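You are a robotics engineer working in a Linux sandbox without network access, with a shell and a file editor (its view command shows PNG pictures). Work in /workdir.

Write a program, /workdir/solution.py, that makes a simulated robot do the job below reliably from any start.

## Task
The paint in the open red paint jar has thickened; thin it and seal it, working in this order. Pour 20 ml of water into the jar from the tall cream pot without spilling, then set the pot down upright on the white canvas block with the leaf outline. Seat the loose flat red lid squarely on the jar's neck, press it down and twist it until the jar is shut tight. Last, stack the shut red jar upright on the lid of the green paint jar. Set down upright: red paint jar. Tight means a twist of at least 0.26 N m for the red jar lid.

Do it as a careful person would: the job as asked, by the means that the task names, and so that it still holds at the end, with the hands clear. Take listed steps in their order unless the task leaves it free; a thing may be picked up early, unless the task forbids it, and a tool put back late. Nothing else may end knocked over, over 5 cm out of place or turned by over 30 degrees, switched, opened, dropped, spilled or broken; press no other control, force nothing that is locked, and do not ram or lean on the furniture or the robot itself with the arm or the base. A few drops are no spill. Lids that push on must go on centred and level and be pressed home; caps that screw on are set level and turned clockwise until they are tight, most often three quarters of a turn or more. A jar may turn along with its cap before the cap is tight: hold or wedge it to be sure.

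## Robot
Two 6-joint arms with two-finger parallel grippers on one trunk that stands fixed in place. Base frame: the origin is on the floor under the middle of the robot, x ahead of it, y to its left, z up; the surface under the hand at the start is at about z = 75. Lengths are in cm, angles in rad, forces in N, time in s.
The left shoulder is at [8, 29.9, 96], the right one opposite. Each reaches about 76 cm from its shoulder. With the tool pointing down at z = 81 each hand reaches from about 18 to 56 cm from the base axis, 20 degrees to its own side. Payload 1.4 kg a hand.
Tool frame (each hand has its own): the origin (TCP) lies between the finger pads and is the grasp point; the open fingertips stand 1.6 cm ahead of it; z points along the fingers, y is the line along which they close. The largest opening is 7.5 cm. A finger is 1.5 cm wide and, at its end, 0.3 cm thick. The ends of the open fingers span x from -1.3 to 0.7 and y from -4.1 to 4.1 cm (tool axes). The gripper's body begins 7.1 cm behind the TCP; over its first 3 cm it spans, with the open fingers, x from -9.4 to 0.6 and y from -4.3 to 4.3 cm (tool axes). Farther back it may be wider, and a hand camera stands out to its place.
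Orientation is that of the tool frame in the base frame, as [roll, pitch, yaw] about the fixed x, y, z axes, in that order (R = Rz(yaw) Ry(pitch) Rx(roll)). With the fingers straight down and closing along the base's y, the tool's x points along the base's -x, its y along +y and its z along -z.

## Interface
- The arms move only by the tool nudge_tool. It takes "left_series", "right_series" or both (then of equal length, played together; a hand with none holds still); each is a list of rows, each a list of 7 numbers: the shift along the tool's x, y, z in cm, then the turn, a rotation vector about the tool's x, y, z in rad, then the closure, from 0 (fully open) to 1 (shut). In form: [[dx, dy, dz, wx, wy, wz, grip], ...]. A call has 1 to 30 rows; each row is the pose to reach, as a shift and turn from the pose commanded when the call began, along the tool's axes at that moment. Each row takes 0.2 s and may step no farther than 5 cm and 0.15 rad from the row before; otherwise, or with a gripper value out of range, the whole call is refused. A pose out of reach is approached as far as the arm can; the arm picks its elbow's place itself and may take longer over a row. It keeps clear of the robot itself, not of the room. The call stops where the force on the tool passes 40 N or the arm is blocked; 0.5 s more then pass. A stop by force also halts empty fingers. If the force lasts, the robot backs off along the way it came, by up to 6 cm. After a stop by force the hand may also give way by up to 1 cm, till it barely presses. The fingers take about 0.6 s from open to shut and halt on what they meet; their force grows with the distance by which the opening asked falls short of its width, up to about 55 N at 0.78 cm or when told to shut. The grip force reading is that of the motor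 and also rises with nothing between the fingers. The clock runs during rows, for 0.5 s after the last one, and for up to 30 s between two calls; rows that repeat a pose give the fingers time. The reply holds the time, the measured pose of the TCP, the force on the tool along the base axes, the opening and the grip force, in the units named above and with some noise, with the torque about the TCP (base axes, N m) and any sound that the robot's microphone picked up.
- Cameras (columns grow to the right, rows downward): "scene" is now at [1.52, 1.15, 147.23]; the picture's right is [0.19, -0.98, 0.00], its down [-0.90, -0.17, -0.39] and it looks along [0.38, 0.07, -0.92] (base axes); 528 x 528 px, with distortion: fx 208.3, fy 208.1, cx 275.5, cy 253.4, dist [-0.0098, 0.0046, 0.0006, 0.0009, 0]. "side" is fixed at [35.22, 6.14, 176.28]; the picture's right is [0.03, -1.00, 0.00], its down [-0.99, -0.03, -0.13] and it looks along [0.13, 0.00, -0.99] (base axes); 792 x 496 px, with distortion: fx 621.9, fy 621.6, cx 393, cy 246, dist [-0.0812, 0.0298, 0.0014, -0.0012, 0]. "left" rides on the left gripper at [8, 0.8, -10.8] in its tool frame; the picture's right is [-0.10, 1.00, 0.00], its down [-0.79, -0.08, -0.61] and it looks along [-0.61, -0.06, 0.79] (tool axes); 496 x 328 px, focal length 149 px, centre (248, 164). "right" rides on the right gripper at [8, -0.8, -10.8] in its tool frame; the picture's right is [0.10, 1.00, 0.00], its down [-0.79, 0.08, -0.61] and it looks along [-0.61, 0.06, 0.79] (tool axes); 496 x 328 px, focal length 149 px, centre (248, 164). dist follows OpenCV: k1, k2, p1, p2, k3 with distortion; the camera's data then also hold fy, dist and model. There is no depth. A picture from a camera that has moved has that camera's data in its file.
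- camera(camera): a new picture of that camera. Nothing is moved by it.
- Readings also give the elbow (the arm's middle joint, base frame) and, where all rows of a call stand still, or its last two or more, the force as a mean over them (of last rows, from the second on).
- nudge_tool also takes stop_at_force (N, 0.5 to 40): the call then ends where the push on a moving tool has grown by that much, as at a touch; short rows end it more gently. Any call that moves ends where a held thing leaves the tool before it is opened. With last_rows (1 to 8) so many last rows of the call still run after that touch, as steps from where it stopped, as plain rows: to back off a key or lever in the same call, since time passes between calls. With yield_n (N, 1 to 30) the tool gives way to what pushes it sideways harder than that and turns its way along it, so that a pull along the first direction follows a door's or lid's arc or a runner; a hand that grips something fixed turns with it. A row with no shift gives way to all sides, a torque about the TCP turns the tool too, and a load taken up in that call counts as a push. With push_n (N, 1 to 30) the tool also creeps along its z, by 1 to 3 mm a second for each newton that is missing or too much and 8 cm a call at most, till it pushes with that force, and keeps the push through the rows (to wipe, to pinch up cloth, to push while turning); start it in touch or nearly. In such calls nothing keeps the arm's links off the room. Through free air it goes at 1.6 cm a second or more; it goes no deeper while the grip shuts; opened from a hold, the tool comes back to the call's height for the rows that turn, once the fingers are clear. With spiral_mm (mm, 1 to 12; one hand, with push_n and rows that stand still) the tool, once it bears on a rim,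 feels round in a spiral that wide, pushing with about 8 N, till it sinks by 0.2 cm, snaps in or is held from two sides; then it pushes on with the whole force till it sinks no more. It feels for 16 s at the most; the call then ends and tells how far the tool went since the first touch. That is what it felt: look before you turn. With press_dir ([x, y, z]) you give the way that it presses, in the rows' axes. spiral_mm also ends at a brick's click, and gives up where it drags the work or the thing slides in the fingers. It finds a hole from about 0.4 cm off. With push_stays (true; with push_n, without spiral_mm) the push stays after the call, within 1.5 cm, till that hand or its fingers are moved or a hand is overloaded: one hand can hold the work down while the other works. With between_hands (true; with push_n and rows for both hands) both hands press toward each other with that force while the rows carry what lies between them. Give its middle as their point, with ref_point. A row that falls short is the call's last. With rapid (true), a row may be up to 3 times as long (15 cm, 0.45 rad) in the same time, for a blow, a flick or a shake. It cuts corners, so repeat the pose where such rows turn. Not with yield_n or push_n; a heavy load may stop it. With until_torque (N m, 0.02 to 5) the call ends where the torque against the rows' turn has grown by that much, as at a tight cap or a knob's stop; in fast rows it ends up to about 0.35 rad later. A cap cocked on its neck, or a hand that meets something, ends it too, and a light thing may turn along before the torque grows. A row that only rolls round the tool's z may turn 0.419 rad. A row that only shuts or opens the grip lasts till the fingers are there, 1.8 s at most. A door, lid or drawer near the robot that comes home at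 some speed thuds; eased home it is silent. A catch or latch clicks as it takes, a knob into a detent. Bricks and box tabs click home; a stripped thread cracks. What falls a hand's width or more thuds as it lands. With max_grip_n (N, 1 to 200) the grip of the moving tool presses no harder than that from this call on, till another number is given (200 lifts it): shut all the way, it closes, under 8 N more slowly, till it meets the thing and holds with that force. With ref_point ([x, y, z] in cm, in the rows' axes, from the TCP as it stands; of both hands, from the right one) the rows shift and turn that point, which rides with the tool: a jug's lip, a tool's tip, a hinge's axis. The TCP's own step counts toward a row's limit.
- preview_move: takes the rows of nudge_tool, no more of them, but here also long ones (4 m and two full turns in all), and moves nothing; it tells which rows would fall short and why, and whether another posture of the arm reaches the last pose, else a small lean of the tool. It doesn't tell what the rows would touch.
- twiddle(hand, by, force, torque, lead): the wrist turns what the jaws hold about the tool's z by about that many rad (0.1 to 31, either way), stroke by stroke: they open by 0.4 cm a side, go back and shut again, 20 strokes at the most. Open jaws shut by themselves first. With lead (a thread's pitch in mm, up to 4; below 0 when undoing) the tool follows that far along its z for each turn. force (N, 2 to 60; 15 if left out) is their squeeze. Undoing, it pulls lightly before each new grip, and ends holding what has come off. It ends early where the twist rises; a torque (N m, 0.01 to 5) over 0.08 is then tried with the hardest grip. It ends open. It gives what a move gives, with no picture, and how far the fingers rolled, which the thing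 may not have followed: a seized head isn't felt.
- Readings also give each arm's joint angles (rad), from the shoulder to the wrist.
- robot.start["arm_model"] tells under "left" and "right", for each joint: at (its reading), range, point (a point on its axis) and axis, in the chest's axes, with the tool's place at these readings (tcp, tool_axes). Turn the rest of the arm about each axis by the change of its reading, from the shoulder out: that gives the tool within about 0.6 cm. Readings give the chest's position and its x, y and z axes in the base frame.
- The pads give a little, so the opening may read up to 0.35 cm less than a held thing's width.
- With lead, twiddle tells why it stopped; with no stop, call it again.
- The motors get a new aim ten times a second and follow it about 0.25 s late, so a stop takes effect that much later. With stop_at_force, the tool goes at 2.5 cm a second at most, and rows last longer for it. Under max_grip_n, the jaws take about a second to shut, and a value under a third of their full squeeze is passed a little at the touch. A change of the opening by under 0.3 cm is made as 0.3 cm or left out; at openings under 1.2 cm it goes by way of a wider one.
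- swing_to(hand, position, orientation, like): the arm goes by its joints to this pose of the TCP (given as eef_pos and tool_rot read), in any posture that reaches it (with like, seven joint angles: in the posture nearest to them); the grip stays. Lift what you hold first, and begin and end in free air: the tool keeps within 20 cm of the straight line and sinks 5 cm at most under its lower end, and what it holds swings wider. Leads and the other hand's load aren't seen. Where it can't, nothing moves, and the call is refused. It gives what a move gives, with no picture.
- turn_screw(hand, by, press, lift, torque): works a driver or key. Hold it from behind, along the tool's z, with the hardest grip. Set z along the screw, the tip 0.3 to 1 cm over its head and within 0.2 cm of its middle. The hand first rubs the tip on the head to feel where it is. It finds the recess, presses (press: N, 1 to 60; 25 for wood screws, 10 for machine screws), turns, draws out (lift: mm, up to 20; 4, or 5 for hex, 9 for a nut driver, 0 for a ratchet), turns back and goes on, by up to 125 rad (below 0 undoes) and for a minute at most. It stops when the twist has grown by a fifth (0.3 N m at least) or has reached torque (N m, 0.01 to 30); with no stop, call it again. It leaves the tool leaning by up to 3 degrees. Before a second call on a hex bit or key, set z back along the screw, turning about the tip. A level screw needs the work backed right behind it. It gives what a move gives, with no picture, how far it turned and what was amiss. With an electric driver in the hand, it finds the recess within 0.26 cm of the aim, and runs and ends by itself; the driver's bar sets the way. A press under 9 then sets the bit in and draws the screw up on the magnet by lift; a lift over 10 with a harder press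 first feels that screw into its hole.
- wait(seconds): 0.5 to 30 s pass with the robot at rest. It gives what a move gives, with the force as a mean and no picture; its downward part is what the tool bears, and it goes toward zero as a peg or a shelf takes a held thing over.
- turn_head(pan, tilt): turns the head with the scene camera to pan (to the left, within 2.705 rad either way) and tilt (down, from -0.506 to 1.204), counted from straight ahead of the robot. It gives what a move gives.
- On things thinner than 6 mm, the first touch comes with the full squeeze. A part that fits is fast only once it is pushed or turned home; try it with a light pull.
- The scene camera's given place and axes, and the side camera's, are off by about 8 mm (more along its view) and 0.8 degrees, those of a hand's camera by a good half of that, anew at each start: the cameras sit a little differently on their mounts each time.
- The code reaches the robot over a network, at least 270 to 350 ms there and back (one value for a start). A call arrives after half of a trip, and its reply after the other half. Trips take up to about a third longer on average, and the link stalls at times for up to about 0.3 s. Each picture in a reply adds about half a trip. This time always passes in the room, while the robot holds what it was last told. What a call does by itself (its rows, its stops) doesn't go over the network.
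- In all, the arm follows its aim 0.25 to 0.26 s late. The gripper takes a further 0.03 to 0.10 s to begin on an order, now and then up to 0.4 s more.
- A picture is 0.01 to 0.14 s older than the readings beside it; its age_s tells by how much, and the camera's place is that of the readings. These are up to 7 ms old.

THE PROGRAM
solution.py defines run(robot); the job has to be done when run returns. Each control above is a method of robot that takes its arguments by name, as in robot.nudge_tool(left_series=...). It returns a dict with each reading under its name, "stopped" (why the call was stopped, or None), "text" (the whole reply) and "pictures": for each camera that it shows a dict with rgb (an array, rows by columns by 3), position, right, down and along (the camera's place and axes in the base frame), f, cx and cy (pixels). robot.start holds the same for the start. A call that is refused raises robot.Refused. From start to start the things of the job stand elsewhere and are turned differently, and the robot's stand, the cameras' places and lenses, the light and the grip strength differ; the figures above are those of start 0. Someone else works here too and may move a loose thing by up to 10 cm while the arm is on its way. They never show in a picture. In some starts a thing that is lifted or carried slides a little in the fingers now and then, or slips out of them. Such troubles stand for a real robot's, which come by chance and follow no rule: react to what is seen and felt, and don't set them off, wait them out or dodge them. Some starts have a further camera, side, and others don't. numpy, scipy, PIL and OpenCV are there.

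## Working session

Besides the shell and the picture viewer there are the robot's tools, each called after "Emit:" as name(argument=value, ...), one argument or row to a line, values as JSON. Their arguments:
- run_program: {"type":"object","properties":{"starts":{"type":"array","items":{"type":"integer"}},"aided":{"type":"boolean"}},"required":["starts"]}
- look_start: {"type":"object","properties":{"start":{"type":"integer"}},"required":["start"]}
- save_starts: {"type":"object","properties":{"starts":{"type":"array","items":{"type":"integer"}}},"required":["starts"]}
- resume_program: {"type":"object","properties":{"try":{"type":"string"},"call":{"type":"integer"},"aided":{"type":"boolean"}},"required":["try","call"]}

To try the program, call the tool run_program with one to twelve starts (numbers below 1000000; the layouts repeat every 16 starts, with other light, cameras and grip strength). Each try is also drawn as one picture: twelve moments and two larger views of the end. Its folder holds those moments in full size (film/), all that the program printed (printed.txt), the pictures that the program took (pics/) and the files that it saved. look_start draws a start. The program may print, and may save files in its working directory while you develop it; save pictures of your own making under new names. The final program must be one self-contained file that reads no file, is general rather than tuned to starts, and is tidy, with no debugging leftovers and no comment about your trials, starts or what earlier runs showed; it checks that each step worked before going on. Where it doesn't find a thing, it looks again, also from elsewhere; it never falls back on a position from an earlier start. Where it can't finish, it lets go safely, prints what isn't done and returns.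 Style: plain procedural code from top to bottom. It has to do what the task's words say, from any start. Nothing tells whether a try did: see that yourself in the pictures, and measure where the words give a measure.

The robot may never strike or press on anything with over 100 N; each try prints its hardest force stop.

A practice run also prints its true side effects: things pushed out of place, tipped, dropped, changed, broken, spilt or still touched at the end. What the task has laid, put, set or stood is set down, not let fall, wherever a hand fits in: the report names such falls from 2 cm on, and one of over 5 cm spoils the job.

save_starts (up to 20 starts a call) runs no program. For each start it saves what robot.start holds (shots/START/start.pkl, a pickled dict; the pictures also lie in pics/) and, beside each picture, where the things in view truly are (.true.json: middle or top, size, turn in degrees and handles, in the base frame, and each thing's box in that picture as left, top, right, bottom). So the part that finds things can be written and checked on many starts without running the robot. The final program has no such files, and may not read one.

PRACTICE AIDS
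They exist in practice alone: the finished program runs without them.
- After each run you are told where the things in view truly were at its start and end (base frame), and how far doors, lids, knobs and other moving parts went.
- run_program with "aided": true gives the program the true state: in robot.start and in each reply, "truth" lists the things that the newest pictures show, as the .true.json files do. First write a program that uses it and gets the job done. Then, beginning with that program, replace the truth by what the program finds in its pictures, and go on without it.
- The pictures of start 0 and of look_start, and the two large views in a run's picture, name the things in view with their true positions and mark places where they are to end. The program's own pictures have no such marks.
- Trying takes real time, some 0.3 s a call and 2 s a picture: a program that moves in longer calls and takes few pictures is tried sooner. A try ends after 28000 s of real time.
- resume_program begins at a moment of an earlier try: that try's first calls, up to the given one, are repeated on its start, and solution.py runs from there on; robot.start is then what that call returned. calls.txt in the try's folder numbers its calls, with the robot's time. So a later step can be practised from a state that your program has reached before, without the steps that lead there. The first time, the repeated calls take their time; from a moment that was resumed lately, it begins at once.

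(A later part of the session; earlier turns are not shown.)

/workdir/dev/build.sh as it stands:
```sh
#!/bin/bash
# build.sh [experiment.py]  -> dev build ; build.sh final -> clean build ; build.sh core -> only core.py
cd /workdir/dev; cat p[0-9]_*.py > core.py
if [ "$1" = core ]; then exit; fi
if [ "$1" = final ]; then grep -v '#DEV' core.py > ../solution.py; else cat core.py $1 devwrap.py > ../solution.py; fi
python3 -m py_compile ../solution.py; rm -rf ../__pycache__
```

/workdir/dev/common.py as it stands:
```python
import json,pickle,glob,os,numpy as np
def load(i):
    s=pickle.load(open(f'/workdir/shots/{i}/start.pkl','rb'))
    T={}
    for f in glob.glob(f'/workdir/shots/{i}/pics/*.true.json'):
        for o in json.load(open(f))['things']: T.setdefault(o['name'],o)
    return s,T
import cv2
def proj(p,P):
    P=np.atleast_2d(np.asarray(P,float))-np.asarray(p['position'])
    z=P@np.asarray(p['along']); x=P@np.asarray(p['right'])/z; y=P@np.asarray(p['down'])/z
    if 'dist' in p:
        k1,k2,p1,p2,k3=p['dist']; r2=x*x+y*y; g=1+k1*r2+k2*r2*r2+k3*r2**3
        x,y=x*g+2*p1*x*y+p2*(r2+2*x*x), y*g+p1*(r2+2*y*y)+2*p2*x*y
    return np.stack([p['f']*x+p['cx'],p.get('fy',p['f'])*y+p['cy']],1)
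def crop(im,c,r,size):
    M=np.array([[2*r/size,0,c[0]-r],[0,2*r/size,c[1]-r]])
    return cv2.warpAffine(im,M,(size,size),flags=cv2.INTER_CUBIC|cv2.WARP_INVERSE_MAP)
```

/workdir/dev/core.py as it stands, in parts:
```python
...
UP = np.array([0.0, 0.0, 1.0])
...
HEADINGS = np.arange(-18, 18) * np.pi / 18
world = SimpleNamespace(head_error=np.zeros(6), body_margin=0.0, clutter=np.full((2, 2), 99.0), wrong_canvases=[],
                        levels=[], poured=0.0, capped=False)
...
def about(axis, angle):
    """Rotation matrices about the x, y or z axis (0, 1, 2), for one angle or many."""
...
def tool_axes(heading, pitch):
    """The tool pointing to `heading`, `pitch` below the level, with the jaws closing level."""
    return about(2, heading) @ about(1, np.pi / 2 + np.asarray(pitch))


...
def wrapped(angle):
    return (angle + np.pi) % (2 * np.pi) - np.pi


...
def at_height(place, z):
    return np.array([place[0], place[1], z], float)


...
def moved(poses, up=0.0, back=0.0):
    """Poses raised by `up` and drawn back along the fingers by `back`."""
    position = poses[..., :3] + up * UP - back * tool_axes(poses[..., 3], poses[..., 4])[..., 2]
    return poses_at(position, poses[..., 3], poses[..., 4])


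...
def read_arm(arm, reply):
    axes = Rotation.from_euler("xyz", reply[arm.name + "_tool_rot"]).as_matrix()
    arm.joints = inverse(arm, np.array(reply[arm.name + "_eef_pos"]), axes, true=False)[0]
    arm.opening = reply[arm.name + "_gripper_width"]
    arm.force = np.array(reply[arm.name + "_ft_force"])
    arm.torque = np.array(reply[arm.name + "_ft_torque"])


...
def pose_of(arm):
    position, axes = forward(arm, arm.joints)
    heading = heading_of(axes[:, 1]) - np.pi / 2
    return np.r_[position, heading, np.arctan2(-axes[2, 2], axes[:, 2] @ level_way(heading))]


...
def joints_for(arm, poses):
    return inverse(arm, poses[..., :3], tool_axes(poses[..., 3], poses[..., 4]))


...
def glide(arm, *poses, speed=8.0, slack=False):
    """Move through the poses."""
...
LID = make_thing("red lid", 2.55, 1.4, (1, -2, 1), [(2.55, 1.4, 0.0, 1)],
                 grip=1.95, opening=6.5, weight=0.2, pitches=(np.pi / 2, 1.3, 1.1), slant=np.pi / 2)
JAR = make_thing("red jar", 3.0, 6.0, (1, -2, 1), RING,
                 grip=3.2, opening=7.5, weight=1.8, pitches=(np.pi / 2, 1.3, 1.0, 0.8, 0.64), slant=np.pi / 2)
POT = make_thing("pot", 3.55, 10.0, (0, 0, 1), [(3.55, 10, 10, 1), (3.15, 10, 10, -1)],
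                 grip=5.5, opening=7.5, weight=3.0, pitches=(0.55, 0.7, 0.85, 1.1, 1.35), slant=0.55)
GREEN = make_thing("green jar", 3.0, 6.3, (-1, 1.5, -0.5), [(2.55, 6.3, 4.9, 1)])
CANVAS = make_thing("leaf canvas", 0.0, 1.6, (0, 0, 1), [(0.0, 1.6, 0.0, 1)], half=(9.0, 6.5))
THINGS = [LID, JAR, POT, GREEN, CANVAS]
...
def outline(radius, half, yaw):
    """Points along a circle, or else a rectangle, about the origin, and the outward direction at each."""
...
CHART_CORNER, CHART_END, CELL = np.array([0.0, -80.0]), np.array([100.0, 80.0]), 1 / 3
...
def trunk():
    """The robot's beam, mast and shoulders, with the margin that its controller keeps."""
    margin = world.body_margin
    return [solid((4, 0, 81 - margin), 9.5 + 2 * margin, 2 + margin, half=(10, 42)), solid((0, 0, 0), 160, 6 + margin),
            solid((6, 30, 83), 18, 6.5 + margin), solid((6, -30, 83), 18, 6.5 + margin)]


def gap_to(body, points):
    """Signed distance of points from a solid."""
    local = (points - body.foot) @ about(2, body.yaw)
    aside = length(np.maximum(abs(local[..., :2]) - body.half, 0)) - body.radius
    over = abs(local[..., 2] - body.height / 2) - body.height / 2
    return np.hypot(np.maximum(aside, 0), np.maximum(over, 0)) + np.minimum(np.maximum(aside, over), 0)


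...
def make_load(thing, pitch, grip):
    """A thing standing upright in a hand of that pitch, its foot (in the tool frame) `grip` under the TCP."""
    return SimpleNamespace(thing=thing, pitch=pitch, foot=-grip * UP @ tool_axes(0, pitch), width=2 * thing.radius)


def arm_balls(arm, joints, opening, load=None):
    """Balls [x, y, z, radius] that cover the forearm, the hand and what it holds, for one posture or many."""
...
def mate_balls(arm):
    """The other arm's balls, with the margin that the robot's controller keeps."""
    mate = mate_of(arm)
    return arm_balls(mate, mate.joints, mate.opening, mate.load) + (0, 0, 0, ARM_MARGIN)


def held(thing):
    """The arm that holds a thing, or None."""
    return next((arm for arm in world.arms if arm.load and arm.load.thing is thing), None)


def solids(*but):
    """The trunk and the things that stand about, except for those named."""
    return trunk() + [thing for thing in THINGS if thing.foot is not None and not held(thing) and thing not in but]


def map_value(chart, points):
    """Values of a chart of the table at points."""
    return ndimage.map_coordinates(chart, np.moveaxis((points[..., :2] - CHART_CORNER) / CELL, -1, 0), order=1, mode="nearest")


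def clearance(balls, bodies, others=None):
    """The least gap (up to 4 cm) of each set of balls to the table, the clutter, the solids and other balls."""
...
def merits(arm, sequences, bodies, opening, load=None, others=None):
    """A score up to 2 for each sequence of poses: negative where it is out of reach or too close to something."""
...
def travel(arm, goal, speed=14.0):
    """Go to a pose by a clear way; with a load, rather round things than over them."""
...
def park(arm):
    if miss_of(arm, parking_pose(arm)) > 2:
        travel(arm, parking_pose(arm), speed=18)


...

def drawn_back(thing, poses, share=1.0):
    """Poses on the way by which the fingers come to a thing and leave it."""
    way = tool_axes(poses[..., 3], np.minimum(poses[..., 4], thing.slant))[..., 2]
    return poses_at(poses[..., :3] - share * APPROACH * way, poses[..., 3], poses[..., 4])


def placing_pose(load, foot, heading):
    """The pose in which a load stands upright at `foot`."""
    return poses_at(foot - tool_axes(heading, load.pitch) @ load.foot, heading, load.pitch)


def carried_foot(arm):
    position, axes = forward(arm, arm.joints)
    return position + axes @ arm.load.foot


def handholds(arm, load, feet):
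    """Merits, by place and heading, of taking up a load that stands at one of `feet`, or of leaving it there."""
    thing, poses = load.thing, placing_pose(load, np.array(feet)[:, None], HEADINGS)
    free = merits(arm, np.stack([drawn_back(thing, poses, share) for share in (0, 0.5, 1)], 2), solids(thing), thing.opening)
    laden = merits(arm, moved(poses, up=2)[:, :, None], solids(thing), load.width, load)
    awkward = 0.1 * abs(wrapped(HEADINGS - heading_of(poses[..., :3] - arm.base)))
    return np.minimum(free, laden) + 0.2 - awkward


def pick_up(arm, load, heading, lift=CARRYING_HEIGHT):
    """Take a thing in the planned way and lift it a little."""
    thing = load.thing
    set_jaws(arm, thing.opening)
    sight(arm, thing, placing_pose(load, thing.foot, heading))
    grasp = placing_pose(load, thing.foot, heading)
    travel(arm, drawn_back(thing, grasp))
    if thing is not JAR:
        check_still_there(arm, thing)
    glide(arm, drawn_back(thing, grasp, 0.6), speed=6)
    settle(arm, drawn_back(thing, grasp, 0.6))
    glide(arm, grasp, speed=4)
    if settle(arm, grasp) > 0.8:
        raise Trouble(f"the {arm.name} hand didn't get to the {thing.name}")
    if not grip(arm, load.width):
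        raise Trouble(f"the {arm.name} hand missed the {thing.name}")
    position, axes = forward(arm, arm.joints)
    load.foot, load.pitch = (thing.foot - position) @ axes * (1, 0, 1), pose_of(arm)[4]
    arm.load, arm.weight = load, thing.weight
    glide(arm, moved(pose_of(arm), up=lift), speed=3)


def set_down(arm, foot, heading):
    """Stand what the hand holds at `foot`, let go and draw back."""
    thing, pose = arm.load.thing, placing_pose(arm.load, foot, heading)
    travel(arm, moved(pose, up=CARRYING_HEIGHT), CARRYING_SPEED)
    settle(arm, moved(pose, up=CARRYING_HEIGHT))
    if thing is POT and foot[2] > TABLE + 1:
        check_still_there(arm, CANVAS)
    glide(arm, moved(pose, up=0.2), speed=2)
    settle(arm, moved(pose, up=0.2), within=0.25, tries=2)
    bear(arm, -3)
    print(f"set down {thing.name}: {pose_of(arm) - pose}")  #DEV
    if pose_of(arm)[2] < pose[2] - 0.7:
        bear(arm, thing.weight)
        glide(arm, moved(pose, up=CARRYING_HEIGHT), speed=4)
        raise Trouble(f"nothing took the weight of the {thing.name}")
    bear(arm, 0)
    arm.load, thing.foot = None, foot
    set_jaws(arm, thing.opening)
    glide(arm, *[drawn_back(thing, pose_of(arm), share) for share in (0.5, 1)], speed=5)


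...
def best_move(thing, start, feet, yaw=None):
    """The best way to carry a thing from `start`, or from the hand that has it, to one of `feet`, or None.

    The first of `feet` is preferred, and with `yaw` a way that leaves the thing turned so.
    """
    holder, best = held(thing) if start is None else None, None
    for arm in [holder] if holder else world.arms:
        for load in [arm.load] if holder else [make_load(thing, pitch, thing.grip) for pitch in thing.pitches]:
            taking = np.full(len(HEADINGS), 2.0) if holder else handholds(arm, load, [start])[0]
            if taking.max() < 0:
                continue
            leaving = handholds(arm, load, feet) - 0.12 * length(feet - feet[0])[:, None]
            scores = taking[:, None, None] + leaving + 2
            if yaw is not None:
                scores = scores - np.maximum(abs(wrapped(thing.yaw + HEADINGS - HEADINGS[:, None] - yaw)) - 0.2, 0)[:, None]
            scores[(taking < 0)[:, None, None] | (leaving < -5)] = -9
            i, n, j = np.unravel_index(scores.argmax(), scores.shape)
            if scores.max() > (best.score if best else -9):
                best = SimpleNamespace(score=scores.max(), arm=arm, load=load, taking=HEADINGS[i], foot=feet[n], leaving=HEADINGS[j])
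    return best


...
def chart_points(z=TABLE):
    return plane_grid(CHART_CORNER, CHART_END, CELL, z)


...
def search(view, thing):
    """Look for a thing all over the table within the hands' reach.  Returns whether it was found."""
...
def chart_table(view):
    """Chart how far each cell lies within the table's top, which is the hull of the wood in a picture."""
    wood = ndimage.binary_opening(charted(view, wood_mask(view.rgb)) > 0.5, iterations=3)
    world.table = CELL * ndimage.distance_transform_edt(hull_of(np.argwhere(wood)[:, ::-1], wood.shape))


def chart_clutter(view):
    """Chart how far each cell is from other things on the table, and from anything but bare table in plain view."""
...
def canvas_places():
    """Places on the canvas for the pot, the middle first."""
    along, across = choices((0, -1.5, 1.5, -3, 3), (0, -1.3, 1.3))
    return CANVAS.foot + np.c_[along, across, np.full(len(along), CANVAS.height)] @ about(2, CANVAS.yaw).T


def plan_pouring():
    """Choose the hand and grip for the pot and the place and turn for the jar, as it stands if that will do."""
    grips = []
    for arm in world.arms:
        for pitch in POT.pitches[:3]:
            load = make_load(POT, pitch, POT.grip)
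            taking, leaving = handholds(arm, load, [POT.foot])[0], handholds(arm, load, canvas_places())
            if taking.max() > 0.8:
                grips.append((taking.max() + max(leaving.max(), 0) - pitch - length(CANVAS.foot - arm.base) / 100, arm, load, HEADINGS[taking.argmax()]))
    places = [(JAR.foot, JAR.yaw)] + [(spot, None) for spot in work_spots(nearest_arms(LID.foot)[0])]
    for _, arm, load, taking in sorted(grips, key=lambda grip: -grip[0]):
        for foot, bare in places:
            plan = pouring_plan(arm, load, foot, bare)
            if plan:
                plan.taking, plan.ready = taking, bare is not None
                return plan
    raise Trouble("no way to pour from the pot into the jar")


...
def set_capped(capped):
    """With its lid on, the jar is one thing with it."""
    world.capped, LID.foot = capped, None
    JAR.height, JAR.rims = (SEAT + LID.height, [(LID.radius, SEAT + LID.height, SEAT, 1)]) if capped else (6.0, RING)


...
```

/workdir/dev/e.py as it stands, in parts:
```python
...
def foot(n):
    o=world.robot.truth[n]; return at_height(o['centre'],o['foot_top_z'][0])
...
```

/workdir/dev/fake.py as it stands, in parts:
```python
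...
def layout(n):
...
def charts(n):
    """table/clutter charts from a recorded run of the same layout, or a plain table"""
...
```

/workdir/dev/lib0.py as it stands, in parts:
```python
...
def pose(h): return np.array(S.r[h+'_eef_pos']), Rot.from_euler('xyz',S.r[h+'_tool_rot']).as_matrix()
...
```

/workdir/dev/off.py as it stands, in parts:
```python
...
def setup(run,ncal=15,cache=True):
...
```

View /workdir/dev/m.png

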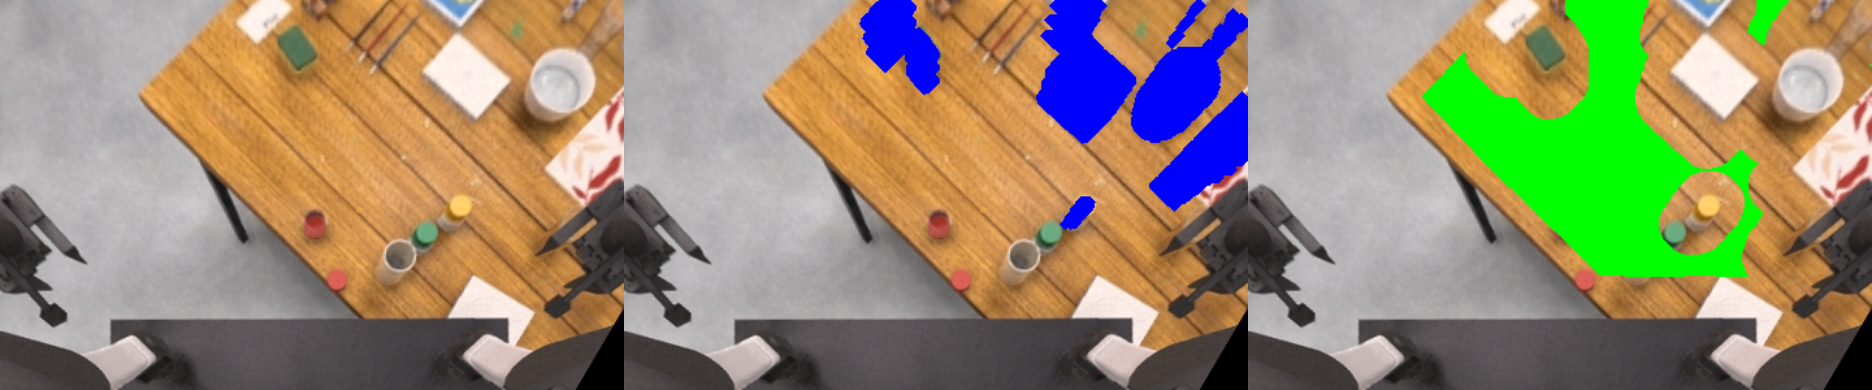

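```bash
cd /workdir/dev; cat > t47.py <<'E'
from off import *
import sys
run=sys.argv[1]; D,V,T=setup(run); v=V[0]
for a in world.arms: read_arm(a,D['log'][v.call-2]['reply'])
chart_table(v); print([search(v,t) for t in THINGS]); chart_clutter(v)
a=world.right; print(a.limits)
for f in canvas_places()[[0,1,2,3,4,8,9,13,14]]:
  print('place',f)
  for p in (0.55,0.7,.85,1.1,1.35):
    l=make_load(POT,p,POT.grip); P=placing_pose(l,f,HEADINGS)
    S=np.stack([drawn_back(POT,P,s) for s in(0,.5,1)]+[moved(P,up=2)],1); j,room=joints_for(a,S)
    g=clearance(arm_balls(a,j,7.5),solids(POT)); gl=clearance(arm_balls(a,j[:,3],7.1,l),solids(POT))
    q=np.minimum(room.min(1)*10,np.minimum(g.min(1),gl)); n=q.argmax()
    print('  ',p,'h %.2f'%HEADINGS[n],'room',room[n],'gap',g[n],'laden %.2f'%gl[n],'j',j[n,0])
E
python3 t47.py 038_start97 | cut -c1-160
```

```text
[True, True, True, True, True]
[[-2.58 -1.54  0.03 -1.54  0.03 -2.06]
 [ 3.02  2.06  3.05  1.54  3.11  2.06]]
place [ 18.67 -45.    76.6 ]
   0.55 h -1.92 room [ 0.36  0.06 -0.17  0.36] gap [-2.53 -1.26  0.06 -2.21] laden -2.03 j [-0.22  0.07  2.68  0.57  2.58  1.7 ]
   0.7 h -2.27 room [ 0.11 -0.07 -0.21  0.11] gap [-2.17  0.05  2.38 -1.73] laden -1.55 j [-0.37  0.17  2.49  0.83  2.38  1.95]
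   0.85 h -2.27 room [ 0.31  0.12 -0.04  0.31] gap [-2.34 -0.51  1.9  -1.81] laden -1.64 j [-0.48  0.04  2.53  0.74  2.27  1.75]
   1.1 h -2.27 room [0.48 0.4  0.23 0.53] gap [-2.34 -1.08  1.13 -2.04] laden -1.89 j [-0.68 -0.08  2.57  0.64  2.04  1.48]
   1.35 h -0.52 room [0.46 0.41 0.4  0.51] gap [-0.18  0.37 -1.84  1.57] laden 0.01 j [-0.86 -0.12  2.59  0.44  1.5  -0.44]
place [ 19.42 -43.7   76.6 ]
   0.55 h -1.92 room [ 0.22 -0.05 -0.24  0.22] gap [-1.89 -0.56  0.76 -1.6 ] laden -1.41 j [-0.14  0.13  2.63  0.68  2.56  1.84]
   0.7 h -2.09 room [ 0.22  0.01 -0.16  0.22] gap [-1.9  -0.11  1.8  -1.43] laden -1.26 j [-0.27  0.1   2.56  0.75  2.41  1.84]
   0.85 h -2.27 room [ 0.21  0.04 -0.11  0.21] gap [-2.1   0.07  2.65 -1.48] laden -1.33 j [-0.4   0.07  2.51  0.79  2.26  1.85]
   1.1 h -2.27 room [0.49 0.31 0.15 0.49] gap [-2.39 -1.08  1.74 -2.1 ] laden -1.90 j [-0.61 -0.08  2.57  0.68  2.04  1.57]
   1.35 h -0.52 room [0.45 0.4  0.38 0.5 ] gap [-0.18 -0.89 -2.15  1.32] laden 0.30 j [-0.79 -0.14  2.61  0.44  1.51 -0.36]
place [ 17.92 -46.3   76.6 ]
   0.55 h -2.09 room [ 0.23 -0.03 -0.21  0.23] gap [-2.42 -0.97  0.6  -2.01] laden -1.95 j [-0.32  0.16  2.58  0.68  2.56  1.83]
   0.7 h -2.27 room [ 0.21  0.02 -0.14  0.21] gap [-2.15 -0.47  1.64 -1.73] laden -1.73 j [-0.44  0.14  2.51  0.76  2.41  1.84]
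   0.85 h -2.44 room [ 0.2   0.03 -0.1   0.2 ] gap [-2.12 -0.45  2.38 -1.64] laden -1.64 j [-0.57  0.11  2.46  0.8   2.25  1.86]
   1.1 h -2.62 room [ 0.28  0.13 -0.    0.28] gap [-2.34 -1.08  2.19 -1.79] laden -1.79 j [-0.77  0.02  2.48  0.76  2.02  1.78]
   1.35 h -0.70 room [0.48 0.43 0.4  0.53] gap [-0.18 -0.42 -2.17  1.78] laden 0.33 j [-0.93 -0.09  2.57  0.43  1.52 -0.34]
place [ 20.17 -42.4   76.6 ]
   0.55 h -1.75 room [ 0.34  0.03 -0.2   0.35] gap [-1.78 -1.06 -0.35 -1.62] laden -1.42 j [-0.04  0.05  2.71  0.57  2.58  1.71]
   0.7 h -1.92 room [ 0.33  0.09 -0.1   0.33] gap [-1.5  -0.19  1.25 -1.14] laden -0.95 j [-0.17  0.03  2.63  0.67  2.42  1.73]
   0.85 h -2.09 room [ 0.31  0.12 -0.05  0.31] gap [-1.68  0.04  2.17 -1.06] laden -0.88 j [-0.31  0.01  2.57  0.73  2.27  1.75]
   1.1 h -2.62 room [ 0.05 -0.09 -0.2   0.05] gap [-1.76  1.01  2.83 -1.04] laden -1.04 j [-0.55  0.03  2.48  0.86  1.98  2.01]
   1.35 h -0.35 room [0.44 0.39 0.38 0.48] gap [-0.18  0.1  -1.57  1.82] laden 0.81 j [-0.71 -0.15  2.62  0.45  1.49 -0.46]
place [ 17.17 -47.6   76.6 ]
   0.55 h -2.27 room [ 0.1  -0.11 -0.26  0.1 ] gap [-2.22 -0.73  0.96 -1.87] laden -1.68 j [-0.42  0.25  2.48  0.8   2.53  1.96]
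   0.7 h -2.44 room [ 0.1  -0.06 -0.2   0.1 ] gap [-1.97 -0.35  2.1  -1.62] laden -1.42 j [-0.54  0.21  2.43  0.85  2.38  1.96]
   0.85 h -2.62 room [ 0.1  -0.05 -0.17  0.1 ] gap [-1.88 -0.32  2.82 -1.52] laden -1.32 j [-0.66  0.18  2.39  0.88  2.23  1.96]
   1.1 h 0.52 room [ 0.23  0.07 -0.08  0.23] gap [-1.97 -1.08  1.   -1.5 ] laden -1.30 j [-1.18  0.    2.49  0.69  1.11 -1.83]
   1.35 h 0.17 room [0.53 0.54 0.5  0.57] gap [-1.63 -1.89 -1.12 -1.59] laden -1.52 j [-0.98 -0.05  2.53  0.56  1.37 -1.25]
place [ 19.04 -41.75  76.6 ]
   0.55 h -1.75 room [ 0.28 -0.04 -0.26  0.28] gap [-2.9  -2.19 -1.47 -2.58] laden -2.42 j [-0.    0.03  2.74  0.63  2.57  1.78]
   0.7 h -1.92 room [ 0.29  0.04 -0.15  0.29] gap [-2.52 -1.17  0.18 -2.11] laden -1.92 j [-0.15 -0.01  2.67  0.7   2.42  1.77]
   0.85 h -2.27 room [ 0.1  -0.06 -0.2   0.1 ] gap [-2.47 -0.25  2.27 -1.86] laden -1.70 j [-0.32  0.05  2.54  0.85  2.23  1.95]
   1.1 h -2.62 room [ 0.05 -0.09 -0.21  0.05] gap [-2.88 -0.12  3.14 -1.87] laden -1.77 j [-0.55 -0.02  2.53  0.85  1.98  2.01]
   1.35 h -0.35 room [0.39 0.36 0.35 0.44] gap [-0.18 -0.54 -2.43  0.85] laden -0.43 j [-0.72 -0.21  2.66  0.46  1.49 -0.47]
place [ 16.04 -46.95  76.6 ]
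   0.55 h -2.27 room [ 0.09 -0.13 -0.28  0.09] gap [-3.01 -1.86 -0.17 -3.01] laden -2.86 j [-0.42  0.22  2.54  0.79  2.53  1.97]
   0.7 h -2.44 room [ 0.11 -0.07 -0.21  0.11] gap [-2.58 -1.4   0.98 -2.58] laden -2.45 j [-0.54  0.17  2.48  0.84  2.38  1.95]
   0.85 h -2.62 room [ 0.11 -0.05 -0.17  0.11] gap [-2.43 -1.09  1.7  -2.28] laden -2.15 j [-0.67  0.13  2.45  0.86  2.23  1.95]
   1.1 h -2.79 room [ 0.2   0.05 -0.07  0.2 ] gap [-2.58 -1.27  1.57 -2.46] laden -2.30 j [-0.86  0.02  2.48  0.8   2.01  1.86]
   1.35 h -1.57 room [0.47 0.43 0.42 0.52] gap [-0.18 -1.9  -2.6   0.92] laden -0.13 j [-1.05 -0.11  2.59  0.45  1.68  0.4 ]
place [ 21.29 -43.05  76.6 ]
   0.55 h -1.57 room [0.22 0.34 0.02 0.26] gap [-1.26 -1.26 -1.26 -1.26] laden -1.06 j [-0.08 -0.09  2.84  0.25  2.59  1.32]
   0.7 h -1.92 room [ 0.37  0.13 -0.06  0.37] gap [-0.63  0.81  2.36 -0.14] laden 0.01 j [-0.2   0.06  2.59  0.65  2.43  1.69]
   0.85 h -2.09 room [ 0.33  0.14 -0.02  0.33] gap [-0.74  1.11  3.29 -0.33] laden -0.20 j [-0.32  0.05  2.52  0.72  2.28  1.73]
   1.1 h -1.75 room [0.4  0.44 0.51 0.45] gap [-1.08 -0.51  0.62 -0.98] laden -0.82 j [-0.54 -0.17  2.65  0.46  2.01  1.06]
   1.35 h -0.35 room [0.48 0.43 0.41 0.53] gap [-0.18  0.77 -0.67  1.82] laden 1.82 j [-0.7  -0.1   2.57  0.44  1.5  -0.45]
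place [ 18.29 -48.25  76.6 ]
   0.55 h -2.09 room [ 0.38  0.11 -0.1   0.38] gap [-1.7  -0.55  0.97 -1.57] laden -1.38 j [-0.41  0.16  2.58  0.57  2.58  1.68]
   0.7 h -2.27 room [ 0.32  0.12 -0.05  0.32] gap [-1.25 -0.18  2.01 -0.98] laden -0.80 j [-0.52  0.15  2.48  0.69  2.42  1.74]
   0.85 h -2.44 room [ 0.28  0.12 -0.02  0.28] gap [-1.    0.05  2.76 -0.59] laden -0.41 j [-0.63  0.14  2.42  0.76  2.27  1.78]
   1.1 h -2.62 room [0.34 0.19 0.06 0.34] gap [-0.96 -0.21  2.5  -0.67] laden -0.50 j [-0.82  0.07  2.42  0.74  2.03  1.72]
   1.35 h -2.62 room [0.56 0.41 0.27 0.56] gap [-0.94 -0.59  1.03 -0.9 ] laden -0.72 j [-1.01  0.01  2.47  0.66  1.79  1.5 ]
```

```bash
cd /workdir/dev; cat ds.py | head -20; python3 - <<'E'
from fake import *
for n in range(16):
    S,T=layout(n)
    print(n,*[f"{t.name[:9]} {t.foot[0]:.0f},{t.foot[1]:.0f}" for t in THINGS],'cy %.0f'%np.degrees(CANVAS.yaw),'jy %.0f'%T['red paint jar']['yaw'],'gy',T['green paint jar']['yaw'], 'yellow',T.get('yellow paint jar',{}).get('centre'))
E
ls cache
```

```text
from off import *
RUNS=['027_start96','027_start97']+[f'028_start{n}' for n in (98,99,100,101,102,103,104,105,106,107,108,110)]+['008_start13']
NAMES=dict(zip([t.name for t in THINGS],('red jar lid','red paint jar','brush pot','green paint jar','leaf canvas block')))
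def tfoot(T,t): o=T[NAMES[t.name]]; return at_height(o['centre'],75)
if __name__=='__main__':
    ims=[]
    for r in RUNS:
        D,V,T=setup(r)
        if r[-3:] in('t96','t97','108','105'):
            v=V[0]; g=plane_grid((10,-62),(80,50),.2,76); ims.append(cv2.remap(v.rgb,project(v,g).astype(np.float32),None,cv2.INTER_CUBIC)[::-1,::-1])
    save([ims[:2],ims[2:]])
0 red lid 42,20 red jar 53,32 pot 50,9 green jar 63,12 leaf canv 43,-15 cy 84 jy -171 gy -45.0 yellow None
1 red lid 28,-7 red jar 41,-1 pot 30,-20 green jar 37,-28 leaf canv 19,-45 cy -122 jy 88 gy -90.0 yellow [43.6, -35.4, 78.0]
2 red lid 41,5 red jar 46,15 pot 44,-4 green jar 62,-3 leaf canv 39,-16 cy -179 jy -15 gy -45.0 yellow None
3 red lid 39,15 red jar 39,24 pot 40,3 green jar 60,7 leaf canv 40,-17 cy -168 jy 12 gy -45.0 yellow None
4 red lid 42,3 red jar 51,-3 pot 50,-11 green jar 63,-5 leaf canv 53,-32 cy 122 jy -106 gy -45.0 yellow None
5 red lid 47,5 red jar 46,14 pot 43,-10 green jar 68,-3 leaf canv 49,-25 cy -2 jy -79 gy -45.0 yellow None
6 red lid 37,20 red jar 50,34 pot 42,8 green jar 58,12 leaf canv 46,-13 cy 37 jy 130 gy -45.0 yellow None
7 red lid 37,-3 red jar 44,8 pot 48,-20 green jar 58,-11 leaf canv 37,-37 cy -58 jy 51 gy -45.0 yellow None
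8 red lid 33,15 red jar 41,10 pot 32,-4 green jar 54,7 leaf canv 41,-24 cy -162 jy 176 gy -45.0 yellow None
9 red lid 33,10 red jar 52,23 pot 33,-2 green jar 54,2 leaf canv 38,-29 cy -156 jy -49 gy -45.0 yellow None
10 red lid 40,10 red jar 44,18 pot 40,-3 green jar 61,2 leaf canv 38,-22 cy -123 jy 1 gy -45.0 yellow None
11 red lid 37,27 red jar 45,33 pot 42,1 green jar 58,19 leaf canv 40,-12 cy -172 jy -100 gy -45.0 yellow None
12 red lid 34,-12 red jar 47,-4 pot 32,-30 green jar 43,-32 leaf canv 20,-44 cy -178 jy 93 gy -90.0 yellow [49.0, -40.1, 78.0]
13 red lid 37,-1 red jar 37,8 pot 40,-11 green jar 58,-9 leaf canv 34,-31 cy 76 jy -173 gy -45.0 yellow None
14 red lid 32,19 red jar 44,24 pot 32,8 green jar 53,11 leaf canv 42,-18 cy -36 jy -60 gy -45.0 yellow None
15 red lid 37,19 red jar 49,38 pot 40,-6 green jar 58,11 leaf canv 46,-22 cy 88 jy -134 gy -45.0 yellow None
007_start0.pkl
007_start1.pkl
007_start5.pkl
007_start6.pkl
008_start13.pkl
010_start13.pkl
012_start13.pkl
014_start13.pkl
015_start13.pkl
016_start13.pkl
019_start13.pkl
020_start13.pkl
021_start13.pkl
023_start13.pkl
026_start13.pkl
027_start96.pkl
027_start97.pkl
028_start100.pkl
028_start101.pkl
028_start102.pkl
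028_start103.pkl
028_start104.pkl
028_start105.pkl
028_start106.pkl
028_start107.pkl
028_start108.pkl
028_start110.pkl
028_start98.pkl
028_start99.pkl
032_start103.pkl
032_start104.pkl
033_start103.pkl
033_start104.pkl
034_start103.pkl
035_start103.pkl
036_start100.pkl
036_start101.pkl
036_start96.pkl
036_start98.pkl
038_start100.pkl
038_start101.pkl
038_start96.pkl
038_start97.pkl
038_start98.pkl
038_start99.pkl
039_start101.pkl
chart0.pkl
chart1.pkl
chart10.pkl
chart11.pkl
chart12.pkl
chart13.pkl
chart14.pkl
chart15.pkl
chart2.pkl
chart3.pkl
chart4.pkl
chart5.pkl
chart6.pkl
chart7.pkl
chart8.pkl
chart9.pkl
true_007_start0.pkl
true_007_start1.pkl
true_007_start5.pkl
true_007_start6.pkl
```

```bash
cd /workdir/dev; python3 - <<'E'
import re
s=open('p5_hand.py').read()
s=s.replace('''def drawn_back(thing, poses, share=1.0):
    """Poses on the way by which the fingers come to a thing and leave it."""
    way = tool_axes(poses[..., 3], np.minimum(poses[..., 4], thing.slant))[..., 2]
''','''def drawn_back(poses, share=1.0, slant=np.pi / 2):
    """Poses on the way by which the fingers come to a thing or leave it, along them but no steeper than `slant`."""
    way = tool_axes(poses[..., 3], np.minimum(poses[..., 4], slant))[..., 2]
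''')
s=s.replace('''def handholds(arm, load, feet):
    """Merits, by place and heading, of taking up a load that stands at one of `feet`, or of leaving it there."""
    thing, poses = load.thing, placing_pose(load, np.array(feet)[:, None], HEADINGS)
    free = merits(arm, np.stack([drawn_back(thing, poses, share) for share in (0, 0.5, 1)], 2), solids(thing), thing.opening)
''','''def handholds(arm, load, feet, leaving=False):
    """Merits, by place and heading, of taking up a load that stands at one of `feet`, or of leaving it there."""
    thing, poses = load.thing, placing_pose(load, np.array(feet)[:, None], HEADINGS)
    way = [drawn_back(poses, share, np.pi / 2 if leaving else thing.slant) for share in (0, 0.5, 1)]
    free = merits(arm, np.stack(way, 2), solids(thing), thing.opening)
''')
s=s.replace("travel(arm, drawn_back(thing, grasp))","travel(arm, drawn_back(grasp, 1, thing.slant))")
s=s.replace("drawn_back(thing, grasp, 0.6)","drawn_back(grasp, 0.6, thing.slant)")
s=s.replace("*[drawn_back(thing, pose_of(arm), share)","*[drawn_back(pose_of(arm), share)")
s=s.replace("leaving = handholds(arm, load, feet) -","leaving = handholds(arm, load, feet, leaving=True) -")
open('p5_hand.py','w').write(s)
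s=open('p7_pour.py').read()
s=s.replace("handholds(arm, load, canvas_places())","handholds(arm, load, canvas_places(), leaving=True)")
open('p7_pour.py','w').write(s)
s=open('p3_find.py').read()
s=s.replace("pitches=(0.55, 0.7, 0.85, 1.1, 1.35)","pitches=(0.55, 0.7, 0.85, 1.1, 1.35, np.pi / 2)")
open('p3_find.py','w').write(s)
E
grep -n "drawn_back" p*.py; ./build.sh core
cat > sim.py <<'E'
# kinematic stand-in for the robot: finds planning dead ends.  sim.py layout[:seed] ...
import sys,time,types,builtins,traceback
import core,fake
from core import *
from scipy import ndimage
np.set_printoptions(precision=1,suppress=True,linewidth=200)
OUT=[]; TRUE={}; ST=types.SimpleNamespace()
def quiet(*a,**k):
    s=' '.join(map(str,a))
    if VERB or not s.startswith(('sight','set down','level','pot shift','tilt','touch','lid in','twisted','meeting','turned','the lid is t','poured','stacked','pot on','wood','plan ')): OUT.append(s)
VERB='-v' in sys.argv
core.print=quiet
def follow(arm,path,slack=False):
    path=np.array(path); ST.rows+=len(path)
    if len(path)>2:
        g=clearance(arm_balls(arm,path,arm.opening),trunk(),mate_balls(arm)).min()
        if g<ST.worst: ST.worst=g
    arm.joints=arm.aim=path[-1]
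    if arm.load:
        t=arm.load.thing; h=pose_of(arm)[3]
        if t is JAR: TRUE['yaw']+=wrapped(h-ST.h[arm.name])
        TRUE[t.name]=at_height(carried_foot(arm),75)
    ST.h[arm.name]=pose_of(arm)[3]
def set_jaws(arm,o): arm.opening=o; arm.closure=1-o/7.5
def grip(arm,w):
    set_jaws(arm,w-.15); OUT.append(f'  grip {arm.name[0]} {w} p{pose_of(arm)[4]:.2f} at {pose_of(arm)[:2]}') if VERB else 0; ST.grips+=1; return True
def look(c): a=getattr(world,c); return types.SimpleNamespace(joints=a.joints,position=np.zeros(3))
def locate(v,t,guess,reach=2.5,yaw=0):
    if t is LID and held(LID): return guess,1
    return at_height(TRUE[t.name]+ST.rng.normal(0,.25,3),guess[2]),1-abs(yaw-TRUE['cyaw'])*(t is CANVAS)
def survey(things):
    for a in world.arms: park(a)
    for t in things: t.foot=TRUE[t.name]+ST.rng.normal(0,.3,3)*(1,1,0)
def gauge(v): world.poured=20*(pose_of(held(POT))[4]-held(POT).load.pitch>1.4 or world.poured>0)
def touch_down(arm,pose): glide(arm,pose); ST.t+=1; return pose[2]-.7*(ST.t>1)
_twist=twist
def twist(c,f,h):
    glide(c,placing_pose(c.load,f,h-1.4)); ST.tw+=1; return .8*(ST.tw>1)
def wake_up(r): world.robot=r
for k,f in dict(follow=follow,set_jaws=set_jaws,grip=grip,look=look,locate=locate,survey=survey,gauge=gauge,touch_down=touch_down,twist=twist,wake_up=wake_up,
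    pause=lambda s=0:0,bare_side=lambda v,f:wrapped(TRUE['yaw']+ST.rng.normal(0,.12)),check_still_there=lambda *a:0,may_show_leaf=lambda *a:True,
    jar_shift=lambda v:np.zeros(3),pot_shift=lambda v,a:(np.zeros(3),0)).items(): setattr(core,k,f)
def warp(chart,R,c,d,fill):
    P=(chart_points()-c-d)@R+c
    return ndimage.map_coordinates(chart,np.moveaxis((P[...,:2]-CHART_CORNER)/CELL,-1,0),order=1,mode='nearest')
def one(n,seed):
    rng=ST.rng=np.random.default_rng(seed*16+n); OUT.clear(); ST.worst=9; ST.rows=ST.t=ST.tw=ST.grips=0
    set_capped(False); world.poured=0; world.clutter=np.full((2,2),99.); world.body_margin=0
    fake.layout(n); fake.charts(n); fake.layout(n)
    if seed:
        big=seed>=100
        d=rng.normal(0,1,3)*(1,1,0)*((2.5,4,0) if big else .9); R=about(2,rng.normal(0,.15 if big else .02)); c=np.array([40,0,0.])
        world.table,world.clutter,world.bare=[warp(ch,R,c,d,0) for ch in (world.table,world.clutter,world.bare)]
        for t in THINGS: t.foot=(t.foot-c)@R.T+c+d
        if big:
            JAR.yaw=rng.uniform(-3,3); CANVAS.yaw=rng.uniform(-3,3)
            for t in (LID,JAR,POT,CANVAS):
                for _ in range(30):
                    f=t.foot+rng.uniform(-6,6,3)*(1,1,0)*(rng.random()<.6); rim=f+outline(t.radius,t.half,t.yaw)[0]+.5*UP
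                    if min(gap_to(b,rim).min() for b in solids(t))>2 and map_value(world.table,rim).min()>1.5 and map_value(world.clutter,rim).min()>1.5: t.foot=f; break
    TRUE.update({t.name:t.foot.copy() for t in THINGS},yaw=JAR.yaw,cyaw=CANVAS.yaw); ST.h={a.name:pose_of(a)[3] for a in world.arms}
    start=' '.join(f'{t.name[-3:]}{t.foot[:2]}' for t in THINGS)
    t0=time.time()
    try: run(types.SimpleNamespace(Refused=ZeroDivisionError))
    except Exception: OUT.append(traceback.format_exc())
    o=[s for i,s in enumerate(OUT) if s not in OUT[:i] or VERB]
    print(f'{n}:{seed} {time.time()-t0:.0f}s grips {ST.grips} gap {ST.worst:.1f}',('\n' if VERB else ' | ').join(s[:90] if 'Trace' not in s else s for s in o),start if o!=['done'] else '',flush=True)
if __name__=='__main__':
    for a in sys.argv[1:]:
        if a[0]!='-':
            n,_,s=a.partition(':')
            for k in (range(16) if n=='a' else [int(n)]): one(k,int(s or 0))
E
timeout 550 python3 sim.py a
```

```text
p5_hand.py:61:def drawn_back(poses, share=1.0, slant=np.pi / 2):
p5_hand.py:80:    way = [drawn_back(poses, share, np.pi / 2 if leaving else thing.slant) for share in (0, 0.5, 1)]
p5_hand.py:93:    travel(arm, drawn_back(grasp, 1, thing.slant))
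p5_hand.py:96:    glide(arm, drawn_back(grasp, 0.6, thing.slant), speed=6)
p5_hand.py:97:    settle(arm, drawn_back(grasp, 0.6, thing.slant))
p5_hand.py:127:    glide(arm, *[drawn_back(pose_of(arm), share) for share in (0.5, 1)], speed=5)
0:0 2s grips 6 gap -0.3 done 
1:0 4s grips 8 gap 1.7 the left hand has no clear way to [ 37.  -11.9  86.4] | the left hand has no clear way to [ 37.  -11.8  86.4] | the left hand has no clear way to [ 37.4 -11.9  86.4] | the right hand has no clear way to [41.9 -1.6 89.4] | the right hand has no clear way to [41.9 -1.5 89.4] | the left hand has no clear way to [ 37.2 -11.7  86.4] | the left hand has no clear way to [ 37.  -11.7  86.4] | the left hand has no clear way to [ 37.4 -12.   86.4] | not done: shutting the red jar tight; stacking the red jar on the green jar lid[28.2 -7. ] jar[41.3 -1.4] pot[ 30.3 -20. ] jar[ 37.4 -27.5] vas[ 18.9 -45.2]
2:0 2s grips 6 gap -0.3 done 
3:0 2s grips 6 gap -0.3 done 
4:0 1s grips 6 gap -0.3 done 
5:0 2s grips 6 gap -0.3 done 
6:0 2s grips 6 gap -0.3 done 
7:0 1s grips 6 gap -0.3 done 
8:0 1s grips 6 gap -0.3 done 
9:0 1s grips 6 gap -0.3 done 
10:0 2s grips 6 gap -0.3 done 
11:0 1s grips 6 gap -0.3 done 
12:0 1s grips 5 gap -0.3 done 
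13:0 2s grips 6 gap -0.3 done 
14:0 2s grips 8 gap -0.3 done 
15:0 3s grips 9 gap -0.4 the right hand has no clear way to [36.9 11.6 86.4] | the right hand has no clear way to [37.1 12.  86.4] | the right hand has no clear way to [37.3 11.9 86.4] | done lid[37.  19.4] jar[48.9 38.1] pot[40.3 -5.9] jar[58.  11.4] vas[ 46.4 -21.8]
```

```bash
cd /workdir/dev; python3 sim.py 1 -v | grep -v -E "^(tilt|touch|lid in|set down|pot shift)" | head -50; python3 sim.py 15 -v | grep -v -E "^(tilt|touch|lid in|set down|pot shift)" | sed -n 18,40p
```

```text
1:0 4s grips 8 gap 1.7 sight leaf canvas [ 18.83 -44.88  75.  ] moved [0.15 0.37 0.  ] score 1.00
sight red jar [41.83 -1.68 75.  ] moved [ 0.92 -0.55  0.  ] score 1.00
plan right p0.7 [41.83 -1.68 75.  ] True h 2.27 sw 0.4 side 3.22 bare -2.93
sight red jar [41.46 -1.23 75.  ] moved [-0.37  0.44  0.  ] score 1.00
sight pot [ 30.34 -19.97  75.  ] moved [ 0.2  -0.15  0.  ] score 1.00
  grip r 7.1 p0.70 at [ 30.34 -19.97]
poured 20 ml
sight pot [ 41.83 -12.02  75.  ] moved [-0.17 -0.02  0.  ] score 1.00
  grip r 7.1 p1.57 at [ 41.83 -12.02]
sight pot [ 19.91 -45.54  76.6 ] moved [-0.02  0.02  0.  ] score 1.00
pot on canvas at [-0.01  1.27  1.6 ]
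sight red lid [28.07 -6.85 75.  ] moved [-0.23 -0.1   0.  ] score 1.00
  grip r 5.1 p1.57 at [28.07 -6.85]
sight red jar [41.38 -1.6  75.  ] moved [-0.08 -0.37  0.  ] score 1.00
twisted: [ 0.  0.  0.  0. -0.] T [ 0.04  0.   -0.01] F [-0.5  0.4  0. ]
meeting [ 44.38 -10.6   84.  ] [ 44.38 -10.6   85.7    0.17   0.1 ]
the left hand has no clear way to [ 37.  -11.9  86.4]
sight red jar [41.39 -1.54 75.  ] moved [-0.25  0.39  0.  ] score 1.00
  grip r 5.1 p1.57 at [41.39 -1.54]
meeting [ 44.39 -10.54  84.  ] [ 44.39 -10.54  85.7    0.17   0.1 ]
the left hand has no clear way to [ 37.  -11.8  86.4]
sight red jar [41.7  -1.61 75.  ] moved [0.25 0.07 0.  ] score 1.00
  grip r 5.1 p1.57 at [41.7  -1.61]
meeting [ 44.7  -10.61  84.  ] [ 44.7  -10.61  85.7    0.17   0.1 ]
the left hand has no clear way to [ 37.4 -11.9  86.4]
sight red jar [41.89 -1.56 75.  ] moved [ 0.12 -0.22  0.  ] score 1.00
the right hand has no clear way to [41.9 -1.6 89.4]
sight red jar [41.92 -1.55 75.  ] moved [-0.05 -0.14  0.  ] score 1.00
the right hand has no clear way to [41.9 -1.5 89.4]
sight red jar [41.54 -1.4  75.  ] moved [-0.48  0.89  0.  ] score 1.00
  grip r 5.1 p1.57 at [41.54 -1.4 ]
meeting [ 44.54 -10.4   84.  ] [ 44.54 -10.4   85.7    0.17   0.1 ]
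the left hand has no clear way to [ 37.2 -11.7  86.4]
sight red jar [41.36 -1.36 75.  ] moved [-0.54 -0.08  0.  ] score 1.00
  grip r 5.1 p1.57 at [41.36 -1.36]
meeting [ 44.36 -10.36  84.  ] [ 44.36 -10.36  85.7    0.17   0.1 ]
the left hand has no clear way to [ 37.  -11.7  86.4]
sight red jar [41.75 -1.74 75.  ] moved [ 0.37 -0.39  0.  ] score 1.00
  grip r 5.1 p1.57 at [41.75 -1.74]
meeting [ 44.75 -10.74  84.  ] [ 44.75 -10.74  85.7    0.17   0.1 ]
the left hand has no clear way to [ 37.4 -12.   86.4]
not done: shutting the red jar tight; stacking the red jar on the green jar lid[28.2 -7. ] jar[41.3 -1.4] pot[ 30.3 -20. ] jar[ 37.4 -27.5] vas[ 18.9 -45.2]
meeting [44.24 10.26 84.  ] [44.24 10.26 85.7  -0.17  0.1 ]
the right hand has no clear way to [36.9 11.6 86.4]
sight red jar [38.47  4.67 75.  ] moved [0.39 0.39 0.  ] score 1.00
  grip l 5.1 p1.57 at [38.47  4.67]
meeting [44.47 10.67 84.  ] [44.47 10.67 85.7  -0.17  0.1 ]
the right hand has no clear way to [37.1 12.  86.4]
sight red jar [38.64  4.65 75.  ] moved [0.36 0.03 0.  ] score 1.00
  grip l 5.1 p1.57 at [38.64  4.65]
meeting [44.64 10.65 84.  ] [44.64 10.65 85.7  -0.17  0.1 ]
the right hand has no clear way to [37.3 11.9 86.4]
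sight red jar [39.09  5.05 75.  ] moved [0.64 0.61 0.  ] score 1.00
  grip l 5.1 p1.57 at [39.09  5.05]
meeting [45.09 11.05 84.  ] [45.09 11.05 85.7   0.7   0.1 ]
  grip r 6.0 p0.10 at [45.09 11.05]
  grip r 6.0 p0.10 at [45.09 11.05]
the lid is tight: 0.80 N m read
sight red jar [45.91 12.54 75.  ] moved [-0.09  0.54  0.  ] score 1.00
  grip l 6.0 p1.00 at [45.91 12.54]
sight green jar [58.1  11.08 75.  ] moved [0.33 0.09 0.  ] score 1.00
sight red jar [58.24 10.79 81.3 ] moved [ 0.14 -0.29  0.  ] score 1.00
stacked off by [ 0.14 -0.29  6.3 ]
done lid[37.  19.4] jar[48.9 38.1] pot[40.3 -5.9] jar[58.  11.4] vas[ 46.4 -21.8]
```

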